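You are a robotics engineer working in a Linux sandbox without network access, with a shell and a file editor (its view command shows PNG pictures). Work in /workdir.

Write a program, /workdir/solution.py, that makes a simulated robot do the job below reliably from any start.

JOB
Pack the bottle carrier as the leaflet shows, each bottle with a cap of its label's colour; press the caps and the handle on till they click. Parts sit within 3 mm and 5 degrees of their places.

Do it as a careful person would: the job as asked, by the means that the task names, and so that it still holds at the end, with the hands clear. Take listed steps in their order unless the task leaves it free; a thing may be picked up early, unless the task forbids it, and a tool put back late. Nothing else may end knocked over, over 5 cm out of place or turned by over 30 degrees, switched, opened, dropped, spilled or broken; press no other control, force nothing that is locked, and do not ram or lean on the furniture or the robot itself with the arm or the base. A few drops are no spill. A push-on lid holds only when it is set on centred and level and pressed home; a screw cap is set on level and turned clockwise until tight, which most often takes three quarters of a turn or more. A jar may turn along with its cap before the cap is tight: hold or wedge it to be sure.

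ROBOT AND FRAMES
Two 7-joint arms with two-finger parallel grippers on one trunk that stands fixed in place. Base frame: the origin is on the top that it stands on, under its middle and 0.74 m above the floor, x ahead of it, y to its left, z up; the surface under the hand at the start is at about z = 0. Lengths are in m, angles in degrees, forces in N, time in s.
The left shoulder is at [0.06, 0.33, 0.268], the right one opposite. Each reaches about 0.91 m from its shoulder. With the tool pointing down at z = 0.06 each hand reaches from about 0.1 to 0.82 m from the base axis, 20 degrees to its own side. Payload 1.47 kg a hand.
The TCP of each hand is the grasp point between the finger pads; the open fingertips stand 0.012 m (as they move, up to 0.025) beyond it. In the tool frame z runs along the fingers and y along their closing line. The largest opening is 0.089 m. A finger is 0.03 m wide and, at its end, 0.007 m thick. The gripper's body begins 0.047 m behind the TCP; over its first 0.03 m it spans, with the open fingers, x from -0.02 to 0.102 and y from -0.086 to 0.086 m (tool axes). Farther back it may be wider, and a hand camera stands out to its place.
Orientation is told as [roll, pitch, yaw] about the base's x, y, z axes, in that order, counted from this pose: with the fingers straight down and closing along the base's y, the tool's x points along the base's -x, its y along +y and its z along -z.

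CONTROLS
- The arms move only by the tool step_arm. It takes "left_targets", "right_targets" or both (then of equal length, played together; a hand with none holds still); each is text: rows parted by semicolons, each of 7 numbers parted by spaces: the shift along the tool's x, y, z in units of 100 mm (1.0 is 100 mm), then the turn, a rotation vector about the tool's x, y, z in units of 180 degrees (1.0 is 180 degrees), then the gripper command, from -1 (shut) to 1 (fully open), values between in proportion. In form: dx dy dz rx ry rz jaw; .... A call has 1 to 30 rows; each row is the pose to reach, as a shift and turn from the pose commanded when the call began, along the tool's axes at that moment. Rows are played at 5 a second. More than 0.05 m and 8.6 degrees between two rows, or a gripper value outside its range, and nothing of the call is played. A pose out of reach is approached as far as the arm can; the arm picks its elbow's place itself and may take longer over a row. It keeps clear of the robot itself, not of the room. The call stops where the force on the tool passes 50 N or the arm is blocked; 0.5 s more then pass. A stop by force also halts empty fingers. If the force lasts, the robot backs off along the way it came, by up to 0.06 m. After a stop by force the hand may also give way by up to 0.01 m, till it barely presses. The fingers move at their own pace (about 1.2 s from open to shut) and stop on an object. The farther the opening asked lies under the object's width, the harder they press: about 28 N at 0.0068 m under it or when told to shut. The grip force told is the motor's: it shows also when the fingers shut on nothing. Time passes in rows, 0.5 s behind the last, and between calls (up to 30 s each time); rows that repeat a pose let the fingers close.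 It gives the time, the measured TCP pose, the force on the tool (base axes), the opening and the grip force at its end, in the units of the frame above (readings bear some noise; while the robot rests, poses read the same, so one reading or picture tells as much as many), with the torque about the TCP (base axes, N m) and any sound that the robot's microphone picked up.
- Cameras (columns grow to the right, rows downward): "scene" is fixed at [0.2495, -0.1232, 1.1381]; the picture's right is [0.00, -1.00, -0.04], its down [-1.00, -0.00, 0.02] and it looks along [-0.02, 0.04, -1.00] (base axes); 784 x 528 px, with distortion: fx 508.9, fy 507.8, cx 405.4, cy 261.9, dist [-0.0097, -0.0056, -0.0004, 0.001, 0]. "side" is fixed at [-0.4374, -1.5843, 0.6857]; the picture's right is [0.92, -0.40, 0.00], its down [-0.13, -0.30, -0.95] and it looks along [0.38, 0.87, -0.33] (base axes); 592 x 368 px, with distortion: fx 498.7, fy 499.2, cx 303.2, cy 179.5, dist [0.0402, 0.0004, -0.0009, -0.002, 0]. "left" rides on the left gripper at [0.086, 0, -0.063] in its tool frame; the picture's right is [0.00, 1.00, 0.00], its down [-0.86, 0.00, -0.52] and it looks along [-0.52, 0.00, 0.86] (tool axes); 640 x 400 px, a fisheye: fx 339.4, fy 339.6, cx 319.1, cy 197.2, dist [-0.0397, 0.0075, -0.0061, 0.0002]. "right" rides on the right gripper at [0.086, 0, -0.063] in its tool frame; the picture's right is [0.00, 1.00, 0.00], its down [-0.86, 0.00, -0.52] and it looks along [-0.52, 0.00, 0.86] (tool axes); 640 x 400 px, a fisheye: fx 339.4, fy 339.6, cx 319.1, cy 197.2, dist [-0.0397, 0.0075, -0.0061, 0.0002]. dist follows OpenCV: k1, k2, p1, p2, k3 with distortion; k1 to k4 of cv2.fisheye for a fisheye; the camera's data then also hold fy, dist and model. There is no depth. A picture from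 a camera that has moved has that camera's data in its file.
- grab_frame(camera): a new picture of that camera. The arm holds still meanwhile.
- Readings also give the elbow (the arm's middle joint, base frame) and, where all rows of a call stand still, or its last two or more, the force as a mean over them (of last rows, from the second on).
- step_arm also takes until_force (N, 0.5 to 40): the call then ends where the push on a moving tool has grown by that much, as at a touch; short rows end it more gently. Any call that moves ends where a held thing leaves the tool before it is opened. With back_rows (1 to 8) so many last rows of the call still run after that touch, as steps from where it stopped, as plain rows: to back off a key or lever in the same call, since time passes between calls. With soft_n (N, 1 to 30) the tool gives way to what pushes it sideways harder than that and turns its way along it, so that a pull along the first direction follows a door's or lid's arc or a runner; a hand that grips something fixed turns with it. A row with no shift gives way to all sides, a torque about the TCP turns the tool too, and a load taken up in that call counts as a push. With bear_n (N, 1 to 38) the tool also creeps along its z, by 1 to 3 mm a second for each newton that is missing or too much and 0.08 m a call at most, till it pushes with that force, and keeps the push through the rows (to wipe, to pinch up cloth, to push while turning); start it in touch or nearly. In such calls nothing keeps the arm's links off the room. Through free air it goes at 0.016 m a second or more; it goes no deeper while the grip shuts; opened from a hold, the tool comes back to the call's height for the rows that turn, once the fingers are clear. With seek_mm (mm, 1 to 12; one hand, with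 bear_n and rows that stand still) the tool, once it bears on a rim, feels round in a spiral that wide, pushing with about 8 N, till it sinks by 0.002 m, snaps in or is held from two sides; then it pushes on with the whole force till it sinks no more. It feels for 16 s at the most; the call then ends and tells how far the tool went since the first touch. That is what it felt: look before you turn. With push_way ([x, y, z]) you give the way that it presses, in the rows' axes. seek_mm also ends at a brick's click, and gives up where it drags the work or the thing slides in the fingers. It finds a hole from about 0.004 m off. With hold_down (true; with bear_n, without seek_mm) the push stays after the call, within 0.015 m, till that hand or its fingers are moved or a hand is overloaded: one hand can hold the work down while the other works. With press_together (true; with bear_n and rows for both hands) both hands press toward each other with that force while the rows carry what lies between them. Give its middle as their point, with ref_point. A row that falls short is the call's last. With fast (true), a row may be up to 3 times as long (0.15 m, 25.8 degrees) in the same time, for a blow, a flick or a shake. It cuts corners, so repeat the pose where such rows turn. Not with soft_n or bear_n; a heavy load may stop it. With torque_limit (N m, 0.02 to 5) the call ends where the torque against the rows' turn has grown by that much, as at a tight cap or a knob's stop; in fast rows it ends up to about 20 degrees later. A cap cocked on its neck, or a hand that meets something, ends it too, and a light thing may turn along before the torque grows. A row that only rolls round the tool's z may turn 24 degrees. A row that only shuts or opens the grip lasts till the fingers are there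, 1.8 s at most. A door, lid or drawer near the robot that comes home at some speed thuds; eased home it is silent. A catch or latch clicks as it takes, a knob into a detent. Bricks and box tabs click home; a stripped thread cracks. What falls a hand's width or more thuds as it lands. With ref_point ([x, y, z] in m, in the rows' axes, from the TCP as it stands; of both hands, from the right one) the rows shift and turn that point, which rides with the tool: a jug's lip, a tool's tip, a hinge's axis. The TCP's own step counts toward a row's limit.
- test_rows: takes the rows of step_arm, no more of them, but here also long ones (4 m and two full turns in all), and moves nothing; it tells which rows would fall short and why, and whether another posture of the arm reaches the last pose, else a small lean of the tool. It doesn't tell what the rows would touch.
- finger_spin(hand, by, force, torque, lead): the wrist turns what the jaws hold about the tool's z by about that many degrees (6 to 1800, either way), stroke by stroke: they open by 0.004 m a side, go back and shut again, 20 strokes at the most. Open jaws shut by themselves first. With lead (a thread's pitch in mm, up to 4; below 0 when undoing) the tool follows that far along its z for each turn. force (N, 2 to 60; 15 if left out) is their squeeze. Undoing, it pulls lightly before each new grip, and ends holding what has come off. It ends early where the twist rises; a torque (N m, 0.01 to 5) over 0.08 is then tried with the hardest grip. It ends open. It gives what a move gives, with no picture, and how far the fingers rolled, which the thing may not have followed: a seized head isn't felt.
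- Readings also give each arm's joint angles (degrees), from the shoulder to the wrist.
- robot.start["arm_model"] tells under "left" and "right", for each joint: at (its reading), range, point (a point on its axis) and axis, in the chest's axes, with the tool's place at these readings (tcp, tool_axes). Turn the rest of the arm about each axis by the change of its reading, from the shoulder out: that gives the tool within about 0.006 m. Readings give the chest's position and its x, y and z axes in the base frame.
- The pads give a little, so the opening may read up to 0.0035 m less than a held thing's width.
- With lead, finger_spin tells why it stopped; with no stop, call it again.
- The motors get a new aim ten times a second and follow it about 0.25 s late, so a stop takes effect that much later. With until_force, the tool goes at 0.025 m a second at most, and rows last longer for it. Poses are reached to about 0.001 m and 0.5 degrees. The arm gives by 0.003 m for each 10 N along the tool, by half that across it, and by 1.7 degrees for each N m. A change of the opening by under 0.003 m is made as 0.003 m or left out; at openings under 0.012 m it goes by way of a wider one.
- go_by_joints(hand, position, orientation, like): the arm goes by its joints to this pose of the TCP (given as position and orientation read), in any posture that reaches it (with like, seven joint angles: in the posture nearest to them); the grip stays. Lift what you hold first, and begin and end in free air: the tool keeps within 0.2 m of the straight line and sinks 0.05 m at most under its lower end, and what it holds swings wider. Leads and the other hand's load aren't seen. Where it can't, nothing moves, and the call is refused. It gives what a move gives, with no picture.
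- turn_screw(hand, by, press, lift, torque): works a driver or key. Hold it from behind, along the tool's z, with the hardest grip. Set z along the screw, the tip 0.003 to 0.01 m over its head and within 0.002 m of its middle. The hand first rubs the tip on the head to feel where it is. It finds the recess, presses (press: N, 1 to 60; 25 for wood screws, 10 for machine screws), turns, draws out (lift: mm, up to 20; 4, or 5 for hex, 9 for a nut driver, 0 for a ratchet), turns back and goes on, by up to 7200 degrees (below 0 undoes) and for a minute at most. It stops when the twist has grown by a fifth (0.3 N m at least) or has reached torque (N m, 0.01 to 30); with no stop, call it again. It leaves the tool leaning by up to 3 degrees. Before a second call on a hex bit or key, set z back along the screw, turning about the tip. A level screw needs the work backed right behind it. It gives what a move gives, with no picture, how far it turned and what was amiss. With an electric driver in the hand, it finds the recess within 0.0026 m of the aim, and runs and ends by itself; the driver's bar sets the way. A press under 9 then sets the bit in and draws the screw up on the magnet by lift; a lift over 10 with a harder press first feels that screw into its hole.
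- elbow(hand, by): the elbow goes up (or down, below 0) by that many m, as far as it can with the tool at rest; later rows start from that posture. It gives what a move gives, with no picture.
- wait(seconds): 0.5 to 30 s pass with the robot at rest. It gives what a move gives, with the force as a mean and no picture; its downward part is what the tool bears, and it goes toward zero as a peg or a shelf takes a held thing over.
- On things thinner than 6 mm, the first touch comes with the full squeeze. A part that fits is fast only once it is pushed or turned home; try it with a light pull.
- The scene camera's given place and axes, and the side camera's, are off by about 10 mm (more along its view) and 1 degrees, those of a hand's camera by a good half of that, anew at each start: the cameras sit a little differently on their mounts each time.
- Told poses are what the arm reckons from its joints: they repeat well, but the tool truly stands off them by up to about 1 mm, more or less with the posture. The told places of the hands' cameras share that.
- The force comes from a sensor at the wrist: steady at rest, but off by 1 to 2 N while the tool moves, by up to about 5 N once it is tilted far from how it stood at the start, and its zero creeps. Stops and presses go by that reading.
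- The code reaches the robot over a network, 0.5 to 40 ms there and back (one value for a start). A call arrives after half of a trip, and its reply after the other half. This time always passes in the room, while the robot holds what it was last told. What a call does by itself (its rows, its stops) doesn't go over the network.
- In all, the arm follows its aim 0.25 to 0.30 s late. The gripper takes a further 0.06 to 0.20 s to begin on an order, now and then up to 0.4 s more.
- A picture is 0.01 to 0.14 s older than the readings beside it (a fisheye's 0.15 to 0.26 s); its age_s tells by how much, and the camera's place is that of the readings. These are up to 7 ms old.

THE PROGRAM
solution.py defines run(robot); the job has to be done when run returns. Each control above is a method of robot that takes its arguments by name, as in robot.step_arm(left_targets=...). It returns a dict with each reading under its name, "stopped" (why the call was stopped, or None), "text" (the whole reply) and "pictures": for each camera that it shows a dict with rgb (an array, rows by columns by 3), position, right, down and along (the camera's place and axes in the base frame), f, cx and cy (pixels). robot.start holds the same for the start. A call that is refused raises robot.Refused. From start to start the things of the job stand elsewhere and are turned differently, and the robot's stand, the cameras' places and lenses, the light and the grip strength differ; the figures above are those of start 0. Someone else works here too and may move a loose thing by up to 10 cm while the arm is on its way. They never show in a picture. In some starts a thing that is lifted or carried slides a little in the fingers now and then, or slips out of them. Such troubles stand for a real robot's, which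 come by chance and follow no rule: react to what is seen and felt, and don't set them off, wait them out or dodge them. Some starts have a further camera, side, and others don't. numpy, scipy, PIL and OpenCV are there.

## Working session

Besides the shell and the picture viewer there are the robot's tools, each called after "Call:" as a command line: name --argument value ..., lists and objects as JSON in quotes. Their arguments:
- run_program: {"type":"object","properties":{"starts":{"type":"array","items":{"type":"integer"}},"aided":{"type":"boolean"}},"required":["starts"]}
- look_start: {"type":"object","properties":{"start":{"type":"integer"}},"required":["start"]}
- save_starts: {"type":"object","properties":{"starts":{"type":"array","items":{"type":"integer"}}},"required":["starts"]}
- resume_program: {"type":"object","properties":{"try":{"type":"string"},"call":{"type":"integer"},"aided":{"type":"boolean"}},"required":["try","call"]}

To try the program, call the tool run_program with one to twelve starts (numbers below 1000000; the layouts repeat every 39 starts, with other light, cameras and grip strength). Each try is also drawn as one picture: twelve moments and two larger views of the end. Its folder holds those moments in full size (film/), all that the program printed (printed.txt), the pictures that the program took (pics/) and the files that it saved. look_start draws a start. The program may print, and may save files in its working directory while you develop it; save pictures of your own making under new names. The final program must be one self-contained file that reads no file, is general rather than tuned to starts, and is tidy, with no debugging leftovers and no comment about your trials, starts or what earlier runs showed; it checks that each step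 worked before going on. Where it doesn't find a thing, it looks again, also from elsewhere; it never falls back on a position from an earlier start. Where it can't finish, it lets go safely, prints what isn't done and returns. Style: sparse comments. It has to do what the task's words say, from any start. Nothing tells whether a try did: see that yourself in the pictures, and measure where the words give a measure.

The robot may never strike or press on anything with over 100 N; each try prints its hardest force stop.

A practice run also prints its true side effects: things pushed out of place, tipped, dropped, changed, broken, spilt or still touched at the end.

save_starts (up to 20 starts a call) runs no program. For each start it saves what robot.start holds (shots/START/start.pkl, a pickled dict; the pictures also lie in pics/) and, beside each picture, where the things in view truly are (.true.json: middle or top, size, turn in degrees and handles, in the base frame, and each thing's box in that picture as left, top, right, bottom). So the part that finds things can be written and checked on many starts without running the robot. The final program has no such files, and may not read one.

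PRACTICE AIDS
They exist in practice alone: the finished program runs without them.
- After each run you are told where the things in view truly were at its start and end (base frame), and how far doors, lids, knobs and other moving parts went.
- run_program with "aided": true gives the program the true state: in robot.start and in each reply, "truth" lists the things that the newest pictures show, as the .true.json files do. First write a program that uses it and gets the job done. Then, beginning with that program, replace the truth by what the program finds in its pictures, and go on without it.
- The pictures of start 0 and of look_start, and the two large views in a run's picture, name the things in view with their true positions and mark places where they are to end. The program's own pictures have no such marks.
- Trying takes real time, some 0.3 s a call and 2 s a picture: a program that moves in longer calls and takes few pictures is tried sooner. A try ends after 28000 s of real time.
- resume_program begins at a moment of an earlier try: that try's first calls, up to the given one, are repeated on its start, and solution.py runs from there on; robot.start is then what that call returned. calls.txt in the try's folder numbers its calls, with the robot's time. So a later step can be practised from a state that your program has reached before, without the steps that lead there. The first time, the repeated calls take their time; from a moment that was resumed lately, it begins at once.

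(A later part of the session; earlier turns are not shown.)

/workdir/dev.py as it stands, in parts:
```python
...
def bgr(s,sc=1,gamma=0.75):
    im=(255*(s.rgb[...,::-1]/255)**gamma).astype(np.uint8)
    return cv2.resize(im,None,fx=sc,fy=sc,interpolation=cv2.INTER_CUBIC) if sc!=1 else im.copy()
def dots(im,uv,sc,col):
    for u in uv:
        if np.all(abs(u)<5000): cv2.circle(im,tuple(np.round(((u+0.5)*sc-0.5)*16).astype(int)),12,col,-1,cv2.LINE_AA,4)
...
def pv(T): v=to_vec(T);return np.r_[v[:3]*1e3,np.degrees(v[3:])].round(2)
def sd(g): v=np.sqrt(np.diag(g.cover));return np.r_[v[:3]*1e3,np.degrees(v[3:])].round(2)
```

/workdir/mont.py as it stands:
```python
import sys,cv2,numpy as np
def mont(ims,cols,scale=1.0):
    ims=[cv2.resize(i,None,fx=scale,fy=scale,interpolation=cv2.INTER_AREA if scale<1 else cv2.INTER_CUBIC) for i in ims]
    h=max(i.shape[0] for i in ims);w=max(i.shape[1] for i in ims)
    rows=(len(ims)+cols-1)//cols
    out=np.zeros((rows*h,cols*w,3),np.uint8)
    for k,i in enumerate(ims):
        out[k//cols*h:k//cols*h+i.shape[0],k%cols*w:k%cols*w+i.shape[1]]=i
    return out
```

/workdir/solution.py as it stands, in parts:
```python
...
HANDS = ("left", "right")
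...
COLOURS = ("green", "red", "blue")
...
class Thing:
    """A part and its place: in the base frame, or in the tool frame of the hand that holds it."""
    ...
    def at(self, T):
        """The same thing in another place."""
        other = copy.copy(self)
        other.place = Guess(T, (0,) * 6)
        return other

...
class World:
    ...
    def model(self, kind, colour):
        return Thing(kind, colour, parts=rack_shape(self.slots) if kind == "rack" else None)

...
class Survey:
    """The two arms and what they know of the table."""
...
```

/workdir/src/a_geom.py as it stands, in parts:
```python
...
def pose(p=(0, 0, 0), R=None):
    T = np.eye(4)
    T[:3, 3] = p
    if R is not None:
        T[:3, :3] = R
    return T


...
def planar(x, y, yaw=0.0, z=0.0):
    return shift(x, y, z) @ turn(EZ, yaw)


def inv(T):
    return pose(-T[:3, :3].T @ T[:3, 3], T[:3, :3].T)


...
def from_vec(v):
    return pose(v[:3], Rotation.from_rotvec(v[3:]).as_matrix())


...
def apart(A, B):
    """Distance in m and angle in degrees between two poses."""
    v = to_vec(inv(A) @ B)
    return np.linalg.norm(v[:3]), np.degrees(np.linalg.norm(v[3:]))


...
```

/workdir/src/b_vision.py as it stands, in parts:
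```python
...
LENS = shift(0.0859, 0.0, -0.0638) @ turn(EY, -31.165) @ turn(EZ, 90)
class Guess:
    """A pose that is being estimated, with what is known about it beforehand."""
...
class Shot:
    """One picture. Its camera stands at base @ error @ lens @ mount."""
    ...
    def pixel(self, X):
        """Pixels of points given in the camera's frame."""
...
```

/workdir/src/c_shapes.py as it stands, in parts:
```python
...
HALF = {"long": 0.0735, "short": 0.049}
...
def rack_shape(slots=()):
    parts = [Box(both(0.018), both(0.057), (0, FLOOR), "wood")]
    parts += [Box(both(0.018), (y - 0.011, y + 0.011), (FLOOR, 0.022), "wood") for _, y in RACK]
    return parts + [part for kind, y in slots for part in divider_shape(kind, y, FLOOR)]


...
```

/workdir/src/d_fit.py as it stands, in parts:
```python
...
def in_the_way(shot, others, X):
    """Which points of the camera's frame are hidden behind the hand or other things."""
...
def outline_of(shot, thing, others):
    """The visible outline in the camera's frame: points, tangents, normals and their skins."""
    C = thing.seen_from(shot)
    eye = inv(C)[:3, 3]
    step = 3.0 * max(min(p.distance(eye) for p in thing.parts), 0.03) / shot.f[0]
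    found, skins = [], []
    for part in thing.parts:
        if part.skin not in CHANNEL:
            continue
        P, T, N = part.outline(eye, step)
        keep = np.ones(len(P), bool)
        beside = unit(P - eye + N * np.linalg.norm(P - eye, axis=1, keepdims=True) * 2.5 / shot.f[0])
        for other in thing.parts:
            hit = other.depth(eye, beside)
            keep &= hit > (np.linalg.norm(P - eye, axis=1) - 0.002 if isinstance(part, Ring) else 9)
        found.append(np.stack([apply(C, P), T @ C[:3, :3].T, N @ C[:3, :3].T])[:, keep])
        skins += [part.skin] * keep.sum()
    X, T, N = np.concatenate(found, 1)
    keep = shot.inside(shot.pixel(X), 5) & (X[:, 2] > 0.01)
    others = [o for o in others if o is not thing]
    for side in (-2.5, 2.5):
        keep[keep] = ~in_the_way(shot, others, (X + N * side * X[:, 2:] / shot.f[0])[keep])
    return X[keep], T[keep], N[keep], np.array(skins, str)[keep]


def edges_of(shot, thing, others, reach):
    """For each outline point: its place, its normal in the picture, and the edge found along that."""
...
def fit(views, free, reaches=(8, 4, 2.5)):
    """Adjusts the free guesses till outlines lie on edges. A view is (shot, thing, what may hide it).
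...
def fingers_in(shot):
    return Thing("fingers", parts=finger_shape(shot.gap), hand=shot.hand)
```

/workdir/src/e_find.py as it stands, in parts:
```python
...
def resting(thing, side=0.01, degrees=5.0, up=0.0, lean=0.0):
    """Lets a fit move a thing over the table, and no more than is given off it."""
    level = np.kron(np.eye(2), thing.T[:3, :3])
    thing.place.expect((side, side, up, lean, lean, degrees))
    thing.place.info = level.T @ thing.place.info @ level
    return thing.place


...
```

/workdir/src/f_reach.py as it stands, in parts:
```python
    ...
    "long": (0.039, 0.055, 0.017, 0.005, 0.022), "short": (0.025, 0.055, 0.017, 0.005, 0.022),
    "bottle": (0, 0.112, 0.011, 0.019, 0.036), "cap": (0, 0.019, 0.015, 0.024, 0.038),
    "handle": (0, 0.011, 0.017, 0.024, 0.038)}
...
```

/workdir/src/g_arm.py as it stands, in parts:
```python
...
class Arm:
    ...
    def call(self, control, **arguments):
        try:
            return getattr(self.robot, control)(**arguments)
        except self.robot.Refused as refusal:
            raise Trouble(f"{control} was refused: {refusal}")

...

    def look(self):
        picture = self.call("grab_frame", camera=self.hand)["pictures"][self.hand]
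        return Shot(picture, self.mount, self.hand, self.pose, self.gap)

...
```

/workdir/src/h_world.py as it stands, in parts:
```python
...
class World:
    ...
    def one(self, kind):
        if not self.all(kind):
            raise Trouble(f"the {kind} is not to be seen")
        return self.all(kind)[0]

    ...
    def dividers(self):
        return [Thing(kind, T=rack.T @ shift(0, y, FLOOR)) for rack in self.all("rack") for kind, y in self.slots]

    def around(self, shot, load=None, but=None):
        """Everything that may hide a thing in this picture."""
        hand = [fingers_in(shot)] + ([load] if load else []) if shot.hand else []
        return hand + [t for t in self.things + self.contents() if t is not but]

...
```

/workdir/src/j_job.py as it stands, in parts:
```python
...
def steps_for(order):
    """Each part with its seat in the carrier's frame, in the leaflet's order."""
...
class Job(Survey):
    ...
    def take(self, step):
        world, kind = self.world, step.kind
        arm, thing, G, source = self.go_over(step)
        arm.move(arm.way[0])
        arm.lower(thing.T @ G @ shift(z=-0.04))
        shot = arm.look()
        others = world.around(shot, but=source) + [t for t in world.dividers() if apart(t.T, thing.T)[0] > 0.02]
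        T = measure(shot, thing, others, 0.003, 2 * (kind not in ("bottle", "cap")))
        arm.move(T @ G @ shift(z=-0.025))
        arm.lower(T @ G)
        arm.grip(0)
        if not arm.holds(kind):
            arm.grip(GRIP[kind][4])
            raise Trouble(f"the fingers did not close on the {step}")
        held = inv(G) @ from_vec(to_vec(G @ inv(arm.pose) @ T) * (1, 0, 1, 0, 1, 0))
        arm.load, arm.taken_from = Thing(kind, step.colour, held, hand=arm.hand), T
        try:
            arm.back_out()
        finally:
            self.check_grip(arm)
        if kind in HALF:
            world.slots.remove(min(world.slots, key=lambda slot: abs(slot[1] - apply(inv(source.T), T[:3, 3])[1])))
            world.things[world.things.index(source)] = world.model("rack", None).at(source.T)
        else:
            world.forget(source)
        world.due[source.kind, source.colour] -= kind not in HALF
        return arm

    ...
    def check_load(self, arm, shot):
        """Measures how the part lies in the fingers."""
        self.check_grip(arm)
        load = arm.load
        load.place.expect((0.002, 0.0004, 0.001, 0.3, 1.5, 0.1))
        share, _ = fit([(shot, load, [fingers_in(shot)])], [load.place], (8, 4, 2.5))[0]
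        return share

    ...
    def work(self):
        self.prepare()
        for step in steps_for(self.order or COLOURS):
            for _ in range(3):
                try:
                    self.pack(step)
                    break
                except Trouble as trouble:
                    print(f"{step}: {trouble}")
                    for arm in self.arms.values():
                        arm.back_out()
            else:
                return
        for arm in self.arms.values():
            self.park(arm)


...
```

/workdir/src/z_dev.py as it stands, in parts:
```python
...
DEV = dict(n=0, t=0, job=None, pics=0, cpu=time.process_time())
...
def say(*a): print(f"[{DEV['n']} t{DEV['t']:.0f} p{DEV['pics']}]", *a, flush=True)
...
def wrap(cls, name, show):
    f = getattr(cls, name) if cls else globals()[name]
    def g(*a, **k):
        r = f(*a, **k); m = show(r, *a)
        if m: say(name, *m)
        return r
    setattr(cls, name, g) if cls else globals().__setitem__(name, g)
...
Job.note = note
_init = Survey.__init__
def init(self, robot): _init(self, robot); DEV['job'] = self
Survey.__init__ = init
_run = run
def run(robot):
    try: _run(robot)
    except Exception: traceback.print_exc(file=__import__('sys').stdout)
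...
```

View /workdir/v/a.png

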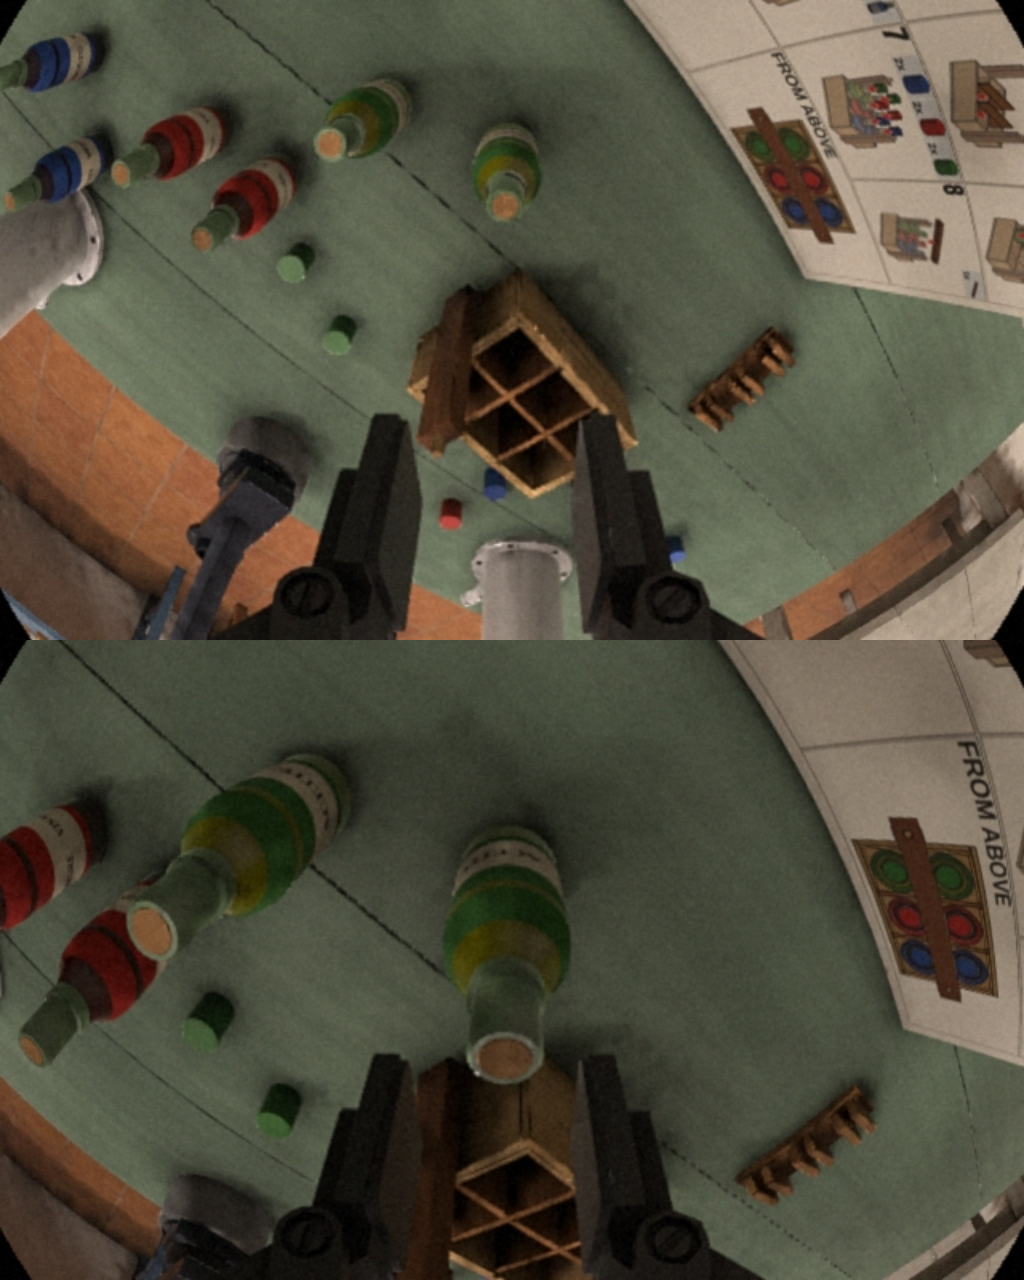

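```bash
cd /workdir; python - <<'E'
import re
s=open('src/f_reach.py').read()
s=s.replace('"bottle": (0, 0.112, 0.011, 0.019, 0.036)','"bottle": (0, 0.115, 0.015, 0.019, 0.036)')
open('src/f_reach.py','w').write(s)
s=open('src/z_dev.py').read()
s=s.replace("_init = Survey.__init__",'''wrap(Arm, 'grip', lambda r, s, o: (o, s.gap, s.reply[s.hand + '_finger_force']))
def plain(t): return t and (t.kind, t.colour, t.T, t.hand)
def dump(j, i):
    w = j.world
    st = dict(i=i, order=j.order, slots=w.slots, due=w.due, things=[plain(t) for t in w.things], packed=[plain(t) for t in w.packed],
              arms={h: {**{k: v for k, v in vars(a).items() if k not in ('robot', 'mount', 'load', 'reply')}, 'reply': {k: v for k, v in a.reply.items() if k not in ('pictures',)}, 'mount': a.mount.T, 'load': plain(a.load)} for h, a in j.arms.items()})
    pickle.dump(st, open(f"state{DEV['n']}.pkl", 'wb'))
def restore(j, st):
    w = j.world; j.order = st['order']; w.slots = st['slots']; w.due = st['due']
    w.things = [w.model(k, c).at(T) for k, c, T, _ in st['things']]; w.packed = [Thing(k, c, T) for k, c, T, _ in st['packed']]
    for h, a in j.arms.items():
        d = dict(st['arms'][h]); a.mount.T = d.pop('mount'); l = d.pop('load'); a.load = l and Thing(l[0], l[1], l[2], hand=h); vars(a).update(d)
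_pack = Job.pack
def pack(self, step):
    dump(self, 0); say('pack', str(step)); return _pack(self, step)
Job.pack = pack
STATE = None
_prepare = Survey.prepare
def prepare(self):
    if STATE is None: return _prepare(self)
    import base64; restore(self, pickle.loads(base64.b64decode(STATE)))
Survey.prepare = prepare
_init = Survey.__init__''')
s=s.replace("def init(self, robot): _init(self, robot); DEV['job'] = self",'''def init(self, robot):
    if STATE is not None:
        import base64; st = pickle.loads(base64.b64decode(STATE))
        robot.start = {**st['arms']['left']['reply'], **robot.start, 'arm_model': {h: {'axis': [[0, 0, 1]] * 7} for h in HANDS}}
    _init(self, robot); DEV['job'] = self''')
open('src/z_dev.py','w').write(s)
s=open('src/j_job.py').read()
s=s.replace("for step in steps_for(self.order or COLOURS):","for step in steps_for(self.order or COLOURS)[len(self.world.packed):]:")
open('src/j_job.py','w').write(s)
E
cat > build.sh <<'E'
#!/bin/bash
cd /workdir
if [ "$1" = final ]; then cat src/[a-y]_*.py | grep -v '# dev$' > solution.py; else cat src/[a-z]_*.py > solution.py; fi
if [ -n "$1" ] && [ "$1" != final ]; then echo "STATE = '$(base64 -w0 $1)'" >> solution.py; fi
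python -m py_compile solution.py && python -m pyflakes solution.py 2>/dev/null | head; wc -l solution.py
E
./build.sh
```

```text
1637 solution.py
```

Call:
run_program --starts '[13]'

```text
start 13: the program ran to its end; ended at 236 s after 161 calls; force stops 0; side effects: none; picture: runs/018_start13/film.png
truly, at the start (base frame, m): wooden bottle carrier middle [0.279, -0.111, 0.089], turned -97.0 degrees; long divider middle [0.456, -0.262, 0.038], turned -83.0 degrees; short divider middle [0.377, -0.272, 0.038], turned -83.0 degrees; short divider middle [0.416, -0.267, 0.038], turned -83.0 degrees; oil bottle middle [0.402, 0.033, 0.063], turned 147.0 degrees; oil bottle middle [0.365, 0.121, 0.063], turned -161.0 degrees; vinegar bottle middle [0.262, 0.224, 0.063], turned -3.0 degrees; vinegar bottle middle [0.267, 0.151, 0.063], turned -83.0 degrees; must bottle middle [0.165, 0.319, 0.063], turned -21.0 degrees; must bottle middle [0.236, 0.382, 0.063], turned -105.0 degrees; green bottle cap middle [0.196, 0.029, 0.014], turned -19.0 degrees; green bottle cap middle [0.225, 0.096, 0.014], turned -103.0 degrees; red bottle cap middle [0.088, -0.191, 0.014], turned -109.0 degrees; red bottle cap middle [0.242, -0.277, 0.014], turned -89.0 degrees; blue bottle cap middle [0.217, -0.44, 0.014], turned 51.0 degrees; blue bottle cap middle [0.159, -0.189, 0.014], turned 106.0 degrees
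truly, at the end (base frame, m): wooden bottle carrier middle [0.366, -0.096, 0.089], turned -99.0 degrees; long divider middle [0.366, -0.096, 0.038], turned -99.0 degrees; short divider middle [0.369, -0.072, 0.038], turned -9.0 degrees; short divider middle [0.415, -0.267, 0.038], turned -82.0 degrees; oil bottle middle [0.402, 0.033, 0.063], turned 147.0 degrees; oil bottle middle [0.365, 0.121, 0.063], turned -161.0 degrees; vinegar bottle middle [0.262, 0.224, 0.063], turned -3.0 degrees; vinegar bottle middle [0.267, 0.151, 0.063], turned -83.0 degrees; must bottle middle [0.165, 0.319, 0.063], turned -21.0 degrees; must bottle middle [0.236, 0.382, 0.063], turned -105.0 degrees; green bottle cap middle [0.196, 0.029, 0.014], turned -19.0 degrees; green bottle cap middle [0.225, 0.096, 0.014], turned -103.0 degrees; red bottle cap middle [0.088, -0.191, 0.014], turned -109.0 degrees; red bottle cap middle [0.242, -0.277, 0.014], turned -89.0 degrees; blue bottle cap middle [0.217, -0.44, 0.014], turned 51.0 degrees; blue bottle cap middle [0.159, -0.189, 0.014], turned 106.0 degrees
] M [ 0.04 -0.04  0.03]
[81 t106 p22] grip 0.013000000000000001 0.0127 0.1
[85 t110 p22] grip 0 0.0 22.9
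[88 t120 p22]    height 2.2
[88 t120 p22] pack short divider
[91 t125 p22]    elbow right 0.02460729359016922 [-0.0129, -0.358, 0.5552]
[92 t125 p23] go_over ===== short divider right sho(376,-272) [  0.32   4.92   0.08 -87.27 -20.  ]
short divider: the short divider is not where it was
[96 t135 p24] pack short divider
[99 t137 p24]    elbow right 0.01970769394473837 [-0.0129, -0.3631, 0.5549]
[100 t137 p25] go_over ===== short divider right sho(375,-271) [  0.32   5.05   0.08 -87.23 -20.  ]
short divider: the short divider is not where it was
[104 t147 p26] pack short divider
[107 t150 p26]    elbow right 0.019978306734799722 [-0.0119, -0.358, 0.555]
[108 t150 p27] go_over ===== short divider right sho(376,-273) [  0.32   4.8    0.08 -86.89 -20.  ]
[111 t158 p28] measure short divider [-1.65  0.3   0.02  0.01 -0.    0.02]
[114 t162 p28] grip 0 0.0047 26.5
[116 t163 p29] check_load 0.27 [-4.28  0.08 77.33 -0.2  20.71 -0.01] 0.0047
[119 t166 p30] check_load 0.61 [-4.75  0.03 77.12 -0.19 20.19  0.03] 0.0047
[122 t173 p31] measure carrier [ 2.88 -0.91  0.13  0.   -0.01 -0.37]
[122 t173 p31] go_to_seat [  0.42  36.94   0.15 -45.41 -20.19]
[124 t175 p31]    near 0.0 at [-0.7   0.42 60.05] rot [-0.    3.52 -0.03] F [-0.72  0.09 -0.6 ] M [-0.03  0.07  0.01]
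[126 t176 p31]    far 0.0 at [ 0.98  0.97 62.71] rot [ 0.1   3.62 -0.27] F [0.91 0.65 1.5 ] M [ 0.01  0.05 -0.07]
[128 t178 p31]    far 0.8 at [ 1.49  0.66 60.72] rot [-0.    3.42 -0.03] F [-0.71 -0.01  0.4 ] M [ 0.1  -0.02 -0.05]
[131 t183 p31]    down 0.0 at [-0.02  1.3   5.44] rot [ 0.19  0.22 -0.1 ] F [-0.18 -0.13 -0.3 ] M [ 0.1  -0.01 -0.03]
[132 t185 p31] grip 0.013000000000000001 0.0127 0.1
[136 t190 p31] grip 0 0.0 23.0
[139 t199 p31]    height 3.0
[139 t199 p31] pack short divider
[142 t204 p31]    elbow right 0.043112041100576426 [0.0251, -0.367, 0.5612]
[143 t204 p32] go_over ===== short divider right sho(415,-267) [  0.36   5.16   0.08 -87.51 -20.  ]
short divider: the short divider is not where it was
[147 t214 p33] pack short divider
[150 t215 p34] go_over ===== short divider right sho(415,-267) [  0.36   5.15   0.08 -87.29 -20.  ]
short divider: the short divider is not where it was
[154 t225 p35] pack short divider
[157 t226 p36] go_over ===== short divider right sho(415,-267) [  0.36   5.15   0.08 -86.96 -20.  ]
short divider: the short divider is not where it was
[161 t236 p37] end cpu 19
```

```bash
cd /workdir; cat >> dev.py <<'E'

def saved(run,n):
    d=pickle.load(open(glob.glob(f'/workdir/runs/{int(run):03d}_*/s{n:03d}.pkl')[0],'rb'))
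    rgb=cv2.imdecode(d['png'],1)[...,::-1]
    s=Shot({**d['pic'],'rgb':rgb},Guess(d['mount'],(0.001,)*3+(0.1,)*3),d['hand'],d['tool'],d['gap']);s.rgb=rgb.astype(np.float32)
    w=World();w.slots=d['slots'];w.due=d['due'];w.things=[w.model(k,c).at(T) for k,c,T in d['things']];w.packed=[Thing(k,c,T) for k,c,T in d['packed']]
    load=d['load'] and Thing(*d['load'],hand=d['hand'])
    return s,w,load
def show(run,ns,name='v/a.png',sc=1.0,cols=2,draw=True):
    ims=[]
    for n in ns:
        s,w,load=saved(run,n);al=w.around(s,load);im=bgr(s,sc)
        if draw:
            for t in al:
                try: X=outline_of(s,t,al)[0];dots(im,s.pixel(X),sc,(255,255,0) if not t.hand else (255,0,255))
                except Exception as e: pass
        cv2.putText(im,str(n),(5,20),0,0.7,(255,255,255),2);ims.append(im)
    while len(ims)%cols: ims.append(0*ims[0])
    cv2.imwrite(name,np.vstack([np.hstack(ims[i:i+cols]) for i in range(0,len(ims),cols)]))
E
cat > sh.py <<'E'
from dev import *
a=sys.argv; ns=[int(x) for x in a[2:] if x.isdigit()]
show(a[1],ns,sc=2 if len(ns)==1 else 1.5 if len(ns)<=2 else 1,cols=1 if len(ns)<=2 else 2,draw='raw' not in a)
E
grep -v test_rows runs/018_start13/printed.txt | head -32; python sh.py 18 24 33
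```

```text
[2 t0 p2] see left +lea(535,-10) +car(279,-113) +rac(415,-270) +gbot(366,120) +gbot(402,31) +bbot(237,382) +rcap(240,-280) +rcap(271,240) +han(437,277)
[5 t0 p5] see None +rbot(282,224) +rbot(286,150) +bbot(186,320) +gcap(213,29) +gcap(244,96) +bcap(173,-187) +bcap(277,384)
[10 t21 p5]    elbow right 0.07009112879985147 [-0.0771, -0.3912, 0.525]
[18 t28 p7] see left ~car(364,-98)87 ~rbot(269,148)17 ~gcap(199,26)15 ~gcap(228,94)16 ~bcap(159,-188)14
[21 t32 p8] see left ~rac(455,-261)40
[31 t41 p10] calibrate left [ 0.16 -4.92 -0.73 -0.1   0.41 -0.27] [363.16 -97.98   0.     0.     0.    81.15]
[34 t45 p11] see left -bcap(277,384) ~bbot(163,320)22
[37 t47 p12] see left ~rcap(236,207)48 ~rbot(262,223)20
[41 t56 p13] see right ~gbot(363,128)8 ~rbot(257,234)12 ~rbot(263,159)10 ~gcap(222,102)9
[44 t58 p14] see right +bcap(218,-439)
[47 t62 p15] see right ~rac(416,-271)41
[50 t66 p15]    elbow right 0.03881296855147742 [0.059, -0.3839, 0.5611]
[51 t66 p16] calibrate right [ 3.68 -2.52 -0.06  0.7  -0.01  0.13] [363.15 -97.34   0.     0.     0.    81.53]
[54 t70 p17] see right -rcap(236,207) ~gcap(230,101)8
[54 t70 p17] prepare None lea(535,-10) car(365,-95) rac(417,-262) gbot(367,124) gbot(404,36) bbot(235,382) rcap(244,-278) han(434,279) rbot(263,229) rbot(270,155) bbot(164,318) gcap(200,34) gcap(230,101) bcap(162,-190) bcap(219,-441)
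[54 t70 p17] pack long divider
[57 t73 p18] see right +rcap(86,-193)
[57 t73 p18] go_over ===== long divider right lon(454,-262) [ 0.4  14.2   0.08 83.44 30.  ]
[60 t82 p19] measure long divider [-0.63 -1.72  0.01 -0.01 -0.   -0.2 ]
[63 t86 p19] grip 0 0.0047 26.4
[65 t87 p20] check_load 0.94 [-62.17   0.01  44.21  -0.07 -30.17  -0.02] 0.0053
[68 t90 p21] check_load 0.04 [-62.42   0.04  44.08  -0.05 -30.07  -0.01] 0.0053
[71 t96 p22] measure carrier [ 4.49  1.57 -0.38  0.01  0.05 -0.18]
[71 t96 p22] go_to_seat [ 0.41 41.07  0.15 40.5  30.07]
[75 t99 p22]    near 0.0 at [-1.21 -0.13 60.7 ] rot [-0.13  2.33 -0.24] F [-0.34  0.25  0.1 ] M [-0.03 -0.02 -0.01]
[77 t101 p22]    far 0.0 at [ 0.97  0.21 62.16] rot [-0.04  2.33 -0.19] F [ 0.75 -0.29 -0.1 ] M [0.04 0.01 0.03]
[80 t104 p22]    down 0.0 at [ 0.29 -0.34 32.34] rot [ 0.13  0.02 -0.2 ] F [ 0.44 -0.24 -0.4 ] M [ 0.04 -0.04  0.03]
[81 t106 p22] grip 0.013000000000000001 0.0127 0.1
[85 t110 p22] grip 0 0.0 22.9
[88 t120 p22]    height 2.2
[88 t120 p22] pack short divider
[91 t125 p22]    elbow right 0.02460729359016922 [-0.0129, -0.358, 0.5552]
```

View /workdir/v/a.png

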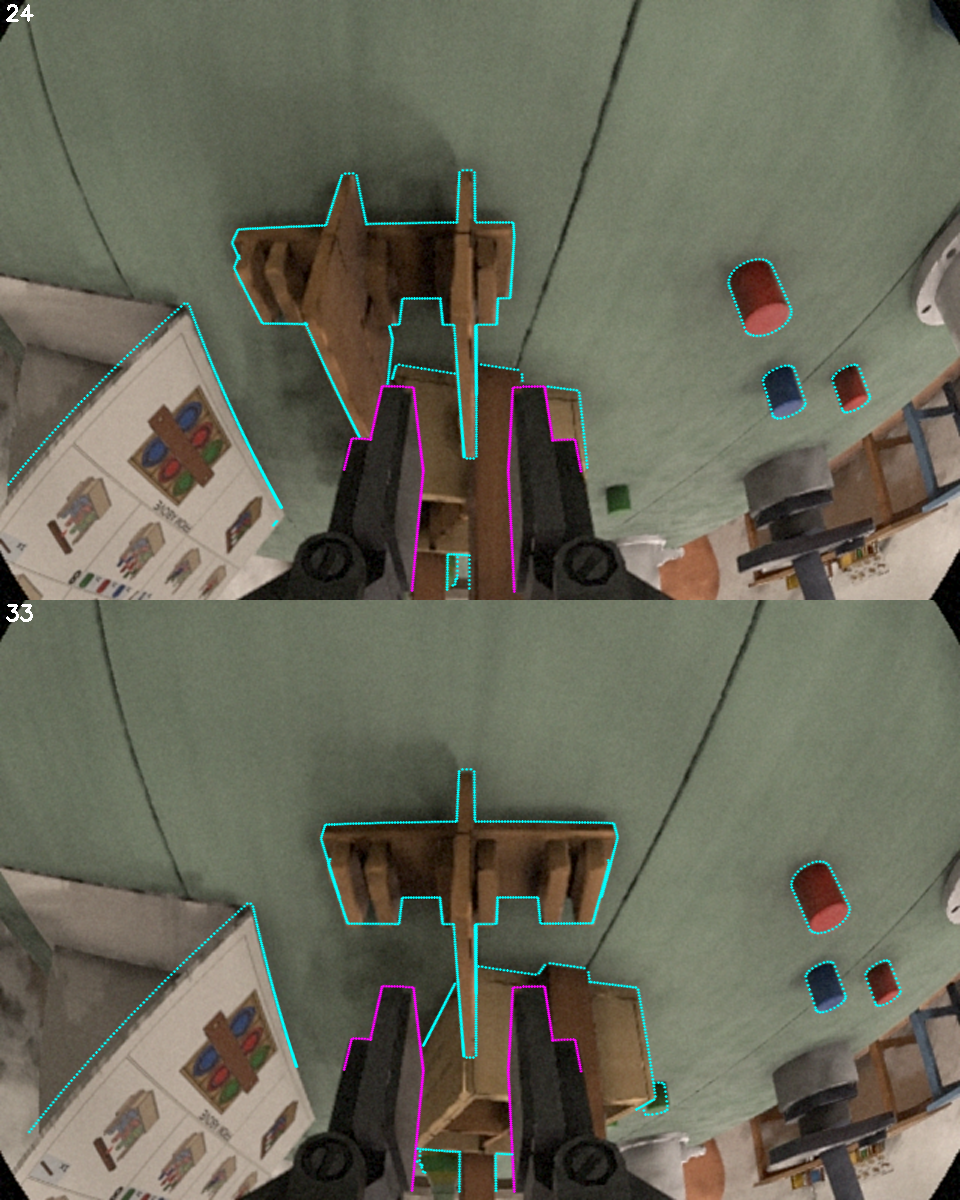

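```bash
cd /workdir; cat > t19.py <<'E'
from dev import *
ims=[]
for n in (7,8,9,10,13,14,15,16,17,18,21,22,23,30,31,36):
    s,w,load=saved(18,n)
    s.mount.T=from_vec(np.r_[np.array([0.16,-4.92,-0.73] if s.hand=='left' else [3.68,-2.52,-0.06])/1e3,np.radians([-0.1,0.41,-0.27] if s.hand=='left' else [0.7,-0.01,0.13])])
    c=w.one('carrier'); t=c.at(planar(0.366,-0.096,81)); oth=w.around(s,load,c)
    r=fit([(s,t,oth)],[resting(t)],(8,4,2.5))
    print(n,s.hand,pv(c.T),pv(t.T),r,sd(t.place))
E
python t19.py; python sh.py 18 21 22 30 31
```

```text
7 left [ 278.52 -113.17    0.     -0.     -0.     82.82] [362.98 -97.56  -0.    -0.     0.    81.08] [(np.float32(0.7115527), 730)] [0.1  0.07 0.   0.   0.   0.06]
8 left [363.94 -98.25  -0.    -0.     0.    81.  ] [362.88 -97.38  -0.     0.     0.    81.39] [(np.float32(0.5409694), 579)] [0.12 0.11 0.   0.   0.   0.11]
9 left [363.89 -96.5   -0.    -0.     0.    81.3 ] [363.14 -99.34   0.     0.     0.    81.38] [(np.float32(0.6429836), 959)] [0.07 0.06 0.   0.   0.   0.05]
10 left [362.79 -98.88   0.    -0.    -0.    81.12] [363.17 -97.8    0.    -0.    -0.    80.93] [(np.float32(0.64790666), 992)] [0.07 0.04 0.   0.   0.   0.04]
13 right [362.38 -97.98   0.     0.     0.    81.36] [362.48 -96.37  -0.     0.     0.    81.37] [(np.float32(0.6764374), 559)] [0.1  0.09 0.   0.   0.   0.08]
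14 right [361.23 -94.27   0.     0.     0.    81.41] [363.96 -97.4   -0.    -0.    -0.    81.79] [(np.float32(0.55687416), 810)] [0.09 0.07 0.   0.   0.   0.07]
15 right [362.31 -97.26  -0.     0.     0.    81.78] [362.53 -97.51  -0.    -0.    -0.    81.58] [(np.float32(0.6654563), 703)] [0.11 0.07 0.   0.   0.   0.07]
16 right [ 361.96 -100.27   -0.      0.      0.     81.66] [363.69 -97.75  -0.     0.     0.    81.49] [(np.float32(0.8979598), 876)] [0.06 0.04 0.   0.   0.   0.04]
17 right [363.15 -97.34   0.     0.     0.    81.53] [365.49 -95.23  -0.     0.    -0.    80.65] [(np.float32(0.4372333), 267)] [0.26 0.27 0.   0.   0.   0.31]
18 right [365.5  -95.25  -0.     0.     0.   -99.29] [360.84 -98.46  -0.     0.    -0.    81.61] [(np.float32(0.46467918), 202)] [0.24 0.33 0.   0.   0.   0.31]
21 right [360.82 -98.41  -0.     0.     0.   -98.4 ] [362.3  -94.05   0.     0.    -0.    81.57] [(np.float32(0.7948878), 238)] [0.19 0.11 0.   0.   0.   0.12]
22 right [362.28 -94.02   0.     0.     0.   -98.43] [363.15 -98.85  -0.     0.    -0.    81.36] [(np.float32(0.9478435), 612)] [0.05 0.06 0.   0.   0.   0.05]
23 right [363.18 -98.69   0.    -0.    -0.   -98.6 ] [363.64 -96.87  -0.    -0.    -0.    81.24] [(np.float32(0.61376065), 254)] [0.47 0.18 0.   0.   0.   0.15]
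30 right [363.8  -97.61  -0.    -0.    -0.   -98.79] [365.07 -94.29  -0.     0.    -0.    81.54] [(np.float32(0.6522259), 524)] [0.09 0.11 0.   0.   0.   0.09]
31 right [365.1  -94.29  -0.     0.     0.   -98.46] [363.64 -97.03   0.    -0.     0.    81.1 ] [(np.float32(0.44423407), 819)] [0.07 0.09 0.   0.   0.   0.09]
36 right [365.88 -96.84  -0.     0.    -0.   -98.71] [365.31 -96.66  -0.     0.     0.    81.29] [(np.float32(0.64533573), 290)] [0.44 0.21 0.   0.   0.   0.12]
```

View /workdir/v/a.png

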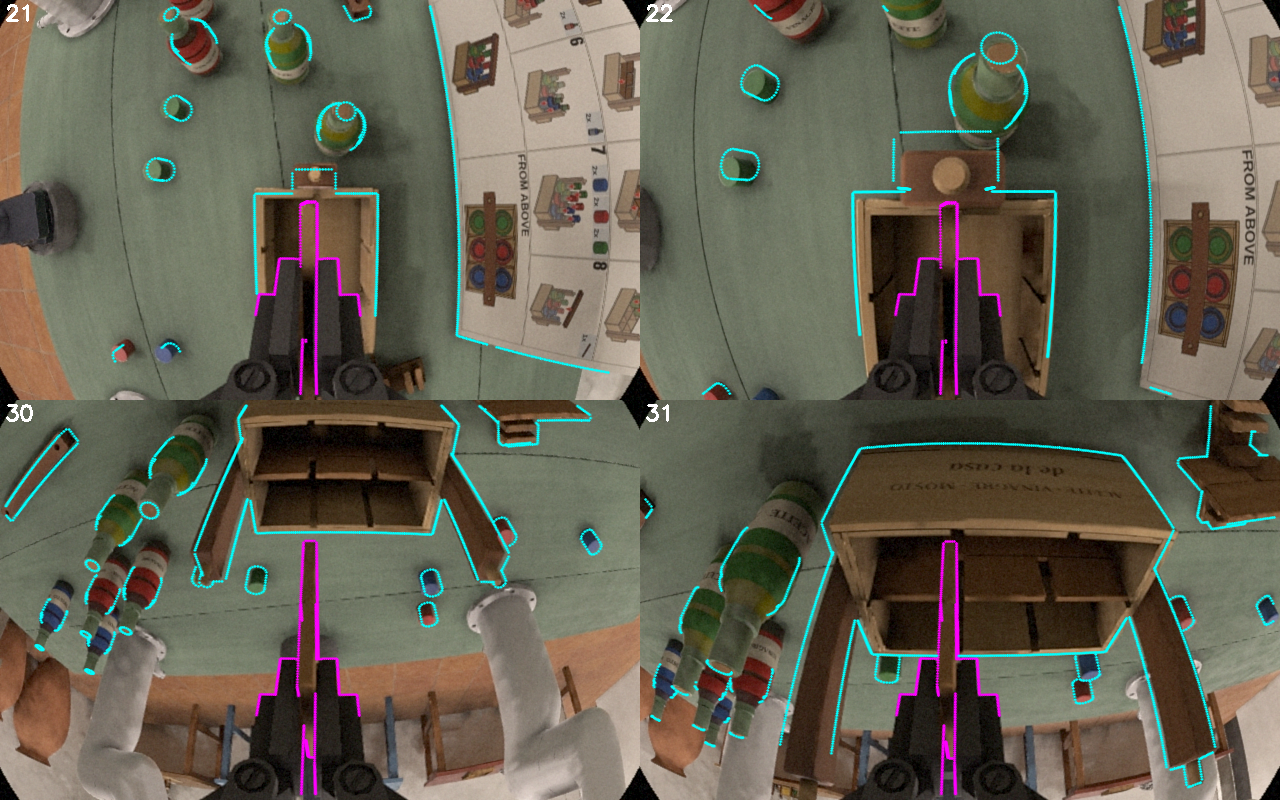

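```bash
cd /workdir; cat > t20.py <<'E'
from dev import *
for run in (17,18):
  for n in range(7,38,2):
    d=pickle.load(open(glob.glob(f'/workdir/runs/{int(run):03d}_*/s{n:03d}.pkl')[0],'rb'));p=d['pic']
    u,_,v=np.linalg.svd(np.stack([p["right"], p["down"], p["along"]], 1))
    print(run,n,d['hand'],p.get('age_s'),pv(inv(d['tool']@LENS)@pose(p['position'],u@v)))
print(p.keys())
E
python t20.py; sed -n 60,75p runs/018_start13/calls.txt
```

```text
17 7 left 0.207 [-0.06  0.33  0.37  0.05 -0.06 -0.02]
17 9 left 0.19 [-0.16 -0.48 -0.05  0.08 -0.03  0.05]
17 11 left 0.194 [-0.44  0.12  0.13  0.05  0.05 -0.  ]
17 13 right 0.242 [ 0.73  0.5   0.42  0.07 -0.02 -0.06]
17 15 right 0.245 [-0.71 -0.27 -0.34  0.01 -0.    0.02]
17 17 right 0.219 [-1.11 -0.17 -0.04  0.   -0.    0.05]
17 19 left 0.208 [-0.07 -0.09  0.1   0.04 -0.05 -0.02]
17 21 left 0.186 [ 0.49 -0.04  0.32  0.01  0.01  0.09]
17 23 right 0.25 [-1.37 -0.55 -0.39 -0.03  0.04  0.03]
17 25 right 0.248 [-0.75 -0.53 -0.22 -0.03  0.08  0.02]
17 27 right 0.233 [0.07 0.2  1.28 0.09 0.02 0.06]
17 29 right 0.23 [-1.04 -0.05 -0.43 -0.08 -0.    0.01]
17 31 right 0.235 [-0.09  0.64  0.68  0.08 -0.02 -0.01]
17 33 right 0.219 [-0.99  0.21  0.01  0.04  0.06  0.11]
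17 35 right 0.245 [-0.99  0.28  0.11  0.01  0.07  0.04]
17 37 right 0.23 [-0.77  0.26 -0.19  0.09  0.08  0.06]
18 7 left 0.185 [-0.04  0.19 -0.12  0.14 -0.08 -0.06]
18 9 left 0.196 [-0.42 -0.84 -0.1   0.    0.03  0.02]
18 11 left 0.202 [-0.38  0.16  0.15  0.08  0.03  0.03]
18 13 right 0.235 [ 0.67  0.52  0.37  0.03 -0.   -0.06]
18 15 right 0.221 [-0.76 -0.36 -0.33  0.01  0.02  0.1 ]
18 17 right 0.24 [-0.69  0.02 -0.34 -0.01  0.06  0.1 ]
18 19 right 0.234 [-0.85 -1.   -0.32 -0.    0.08  0.02]
18 21 right 0.243 [-0.95 -0.52 -0.23 -0.04  0.01 -0.03]
18 23 right 0.229 [ 0.93  0.34  0.25  0.1  -0.06 -0.06]
18 25 right 0.236 [ 0.86  0.2   0.09  0.13 -0.08 -0.03]
18 27 right 0.239 [ 0.6   0.52  0.32  0.12 -0.01 -0.01]
18 29 right 0.251 [ 0.99  0.16  0.16  0.05 -0.03 -0.01]
18 31 right 0.241 [-0.41  0.61  0.95  0.08 -0.02  0.  ]
18 33 right 0.22 [ 1.01  0.16  0.48  0.11  0.02 -0.05]
18 35 right 0.244 [ 1.11  0.27  0.13  0.09 -0.09 -0.01]
18 37 right 0.239 [ 0.78  0.36  0.4   0.09 -0.02 -0.05]
dict_keys(['position', 'right', 'down', 'along', 'f', 'cx', 'cy', 'fy', 'dist', 'model', 'age_s', 'rgb'])
60 81.7 s grab_frame
61 82.5 s step_arm
62 84.1 s step_arm
63 85.5 s step_arm
64 87.2 s step_arm
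65 87.3 s grab_frame
66 87.4 s test_rows
67 89.6 s step_arm
68 89.6 s grab_frame
69 90.7 s step_arm
70 96.0 s step_arm
71 96.1 s grab_frame
72 97.0 s step_arm
73 97.7 s step_arm
74 98.5 s step_arm
75 99.3 s step_arm
```

```bash
cd /workdir; python - <<'E'
s=open('src/g_arm.py').read()
s=s.replace('''    def look(self):
        picture''','''    def look(self):
        self.reply = self.call("wait", seconds=0.5)  # a picture is older than its readings
        picture''')
open('src/g_arm.py','w').write(s)
s=open('src/d_fit.py').read()
s=s.replace('''    for side in (-2.5, 2.5):
        keep[keep] = ~in_the_way(shot, others, (X + N * side * X[:, 2:] / shot.f[0])[keep])
''','''    for side in (-2.5, 2.5):
        beside = X + N * side * X[:, 2:] / shot.f[0]
        keep[keep] = ~in_the_way(shot, others, beside[keep])
    alike = [o for o in others if o.parts[0].skin and o.parts[0].skin == thing.parts[0].skin]
    keep[keep] = ~in_the_way(shot, alike, 99 * beside[keep])
''')
open('src/d_fit.py','w').write(s)
s=open('src/j_job.py').read()
s=s.replace('''        others = world.around(shot, but=source) + [t for t in world.dividers() if apart(t.T, thing.T)[0] > 0.02]
''','''        others = world.around(shot, but=source)
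        if kind in HALF:
            others += [t for t in world.dividers() if apart(t.T, thing.T)[0] > 0.02 > -1]
            others.append(Thing("rack", T=source.T, parts=rack_shape()))
'''.replace(' > -1',''))
s=s.replace("share, _ = fit([(shot, load, [fingers_in(shot)])], [load.place], (8, 4, 2.5))[0]","share, _ = fit([(shot, load, self.world.around(shot))], [load.place], (8, 4, 2.5))[0]")
open('src/j_job.py','w').write(s)
E
./build.sh
```

```text
1644 solution.py
```

Call:
run_program --starts '[13]'

```text
start 13: the program ran to its end; ended at 742 s after 463 calls; force stops 0; side effects: none; picture: runs/019_start13/film.png
truly, at the start (base frame, m): wooden bottle carrier middle [0.279, -0.111, 0.089], turned -97.0 degrees; long divider middle [0.456, -0.262, 0.038], turned -83.0 degrees; short divider middle [0.377, -0.272, 0.038], turned -83.0 degrees; short divider middle [0.416, -0.267, 0.038], turned -83.0 degrees; oil bottle middle [0.402, 0.033, 0.063], turned 147.0 degrees; oil bottle middle [0.365, 0.121, 0.063], turned -161.0 degrees; vinegar bottle middle [0.262, 0.224, 0.063], turned -3.0 degrees; vinegar bottle middle [0.267, 0.151, 0.063], turned -83.0 degrees; must bottle middle [0.165, 0.319, 0.063], turned -21.0 degrees; must bottle middle [0.236, 0.382, 0.063], turned -105.0 degrees; green bottle cap middle [0.196, 0.029, 0.014], turned -19.0 degrees; green bottle cap middle [0.225, 0.096, 0.014], turned -103.0 degrees; red bottle cap middle [0.088, -0.191, 0.014], turned -109.0 degrees; red bottle cap middle [0.242, -0.277, 0.014], turned -89.0 degrees; blue bottle cap middle [0.217, -0.44, 0.014], turned 51.0 degrees; blue bottle cap middle [0.159, -0.189, 0.014], turned 106.0 degrees
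truly, at the end (base frame, m): wooden bottle carrier middle [0.279, -0.111, 0.089], turned -97.0 degrees; long divider middle [0.279, -0.111, 0.038], turned -97.0 degrees; short divider middle [0.282, -0.087, 0.038], turned 173.0 degrees; short divider middle [0.276, -0.136, 0.038], turned 173.0 degrees; oil bottle middle [0.26, -0.061, 0.071], turned 155.0 degrees; oil bottle middle [0.309, -0.066, 0.071], turned -123.0 degrees; vinegar bottle middle [0.302, -0.115, 0.071], turned 49.0 degrees; vinegar bottle middle [0.254, -0.109, 0.071], turned -47.0 degrees; must bottle middle [0.615, 0.388, 0.021], turned 115.0 degrees; must bottle middle [0.25, -0.157, 0.071], turned 173.0 degrees; green bottle cap middle [0.196, 0.029, 0.014], turned -19.0 degrees; green bottle cap middle [0.225, 0.096, 0.014], turned -103.0 degrees; red bottle cap middle [0.088, -0.191, 0.014], turned -109.0 degrees; red bottle cap middle [0.242, -0.277, 0.014], turned -89.0 degrees; blue bottle cap middle [0.217, -0.44, 0.014], turned 51.0 degrees; blue bottle cap middle [0.159, -0.189, 0.014], turned 106.0 degrees
-0.55   0.  ] 0.0187
[351 t506 p57] measure carrier [-0.14 -0.19  0.36 -0.01 -0.    0.02]
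[351 t506 p57] go_to_seat [  0.52 -68.87   0.21   1.96   0.55]
[354 t513 p57]    push 0.0 at [0.57 1.21 1.31] rot [ 0.28  0.05 -0.11] F [-0.34 -0.29  0.2 ] M [ 0.03 -0.    0.01]
[355 t514 p57] grip 0.027 0.0272 0.0
[356 t516 p57] pack blue bottle
[360 t524 p58] go_over ===== blue bottle left bbot(164,319) [  0.11  -5.62   0.13   5.61 -20.  ]
[364 t534 p59] measure blue bottle [-0.71  0.06 -0.   -0.   -0.    0.  ]
[367 t538 p59] grip 0 0.0187 29.1
[370 t542 p60] check_load 0.39 [ 37.62   0.01 122.9   -0.04  19.71   0.01] 0.0187
[374 t547 p61] check_load 0.41 [ 37.41  -0.07 122.53  -0.1   19.63   0.02] 0.0187
[377 t556 p62] see None +car(294,-114)
[382 t566 p63] check_load 0.43 [ 36.87  -0.01 122.3   -0.07  19.7    0.01] 0.0187
[385 t574 p64] see None +car(294,-114)
[390 t583 p65] check_load 0.42 [ 37.03  -0.05 121.18  -0.05  20.12   0.01] 0.0187
[393 t591 p66] see None +car(294,-114)
[398 t601 p67] check_load 0.32 [ 37.38  -0.07 121.41  -0.04  19.87   0.01] 0.0187
blue bottle: the carrier was not found where it was looked for
[398 t601 p67] pack blue bottle
[400 t602 p68] check_load 0.35 [ 37.45  -0.08 121.44  -0.03  19.88   0.  ] 0.0187
[403 t610 p69] see None +car(294,-114)
[408 t620 p70] check_load 0.3 [ 37.14  -0.14 121.63  -0.    20.38  -0.  ] 0.0187
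[411 t628 p71] see None +car(294,-114)
[416 t638 p72] check_load 0.2 [ 37.13  -0.05 121.82   0.04  20.55  -0.01] 0.0187
[419 t646 p73] see None +car(294,-114)
[424 t656 p74] check_load 0.16 [ 34.52   0.2  122.47   0.16  21.9   -0.03] 0.0187
[427 t664 p75] see None +car(294,-114)
[432 t673 p76] check_load 0.15 [ 33.32  -0.17 122.9   -0.04  22.62   0.01] 0.0185
blue bottle: the carrier was not found where it was looked for
[432 t673 p76] pack blue bottle
[434 t675 p77] check_load 0.17 [ 32.35  -0.31 123.07  -0.1   23.17   0.02] 0.0185
[437 t684 p78] see None +car(294,-114)
[442 t693 p79] check_load 0.18 [ 31.97  -0.32 123.05  -0.11  23.42   0.02] 0.0185
[445 t701 p80] see None +car(294,-114)
[450 t712 p81] check_load 0.17 [ 31.97  -0.32 122.9   -0.1   23.47   0.02] 0.0185
[453 t720 p82] see None +car(294,-114)
[458 t729 p83] check_load 0.18 [ 31.79  -0.33 122.75  -0.09  23.6    0.02] 0.0185
[461 t738 p84] see None +car(294,-114)
[463 t742 p84]    heard thud
blue bottle: the left arm stopped: stopped in row 18 (left hand): the held thing left the tool; the commanded pose is now the measured one
[463 t742 p84] end cpu 34
```

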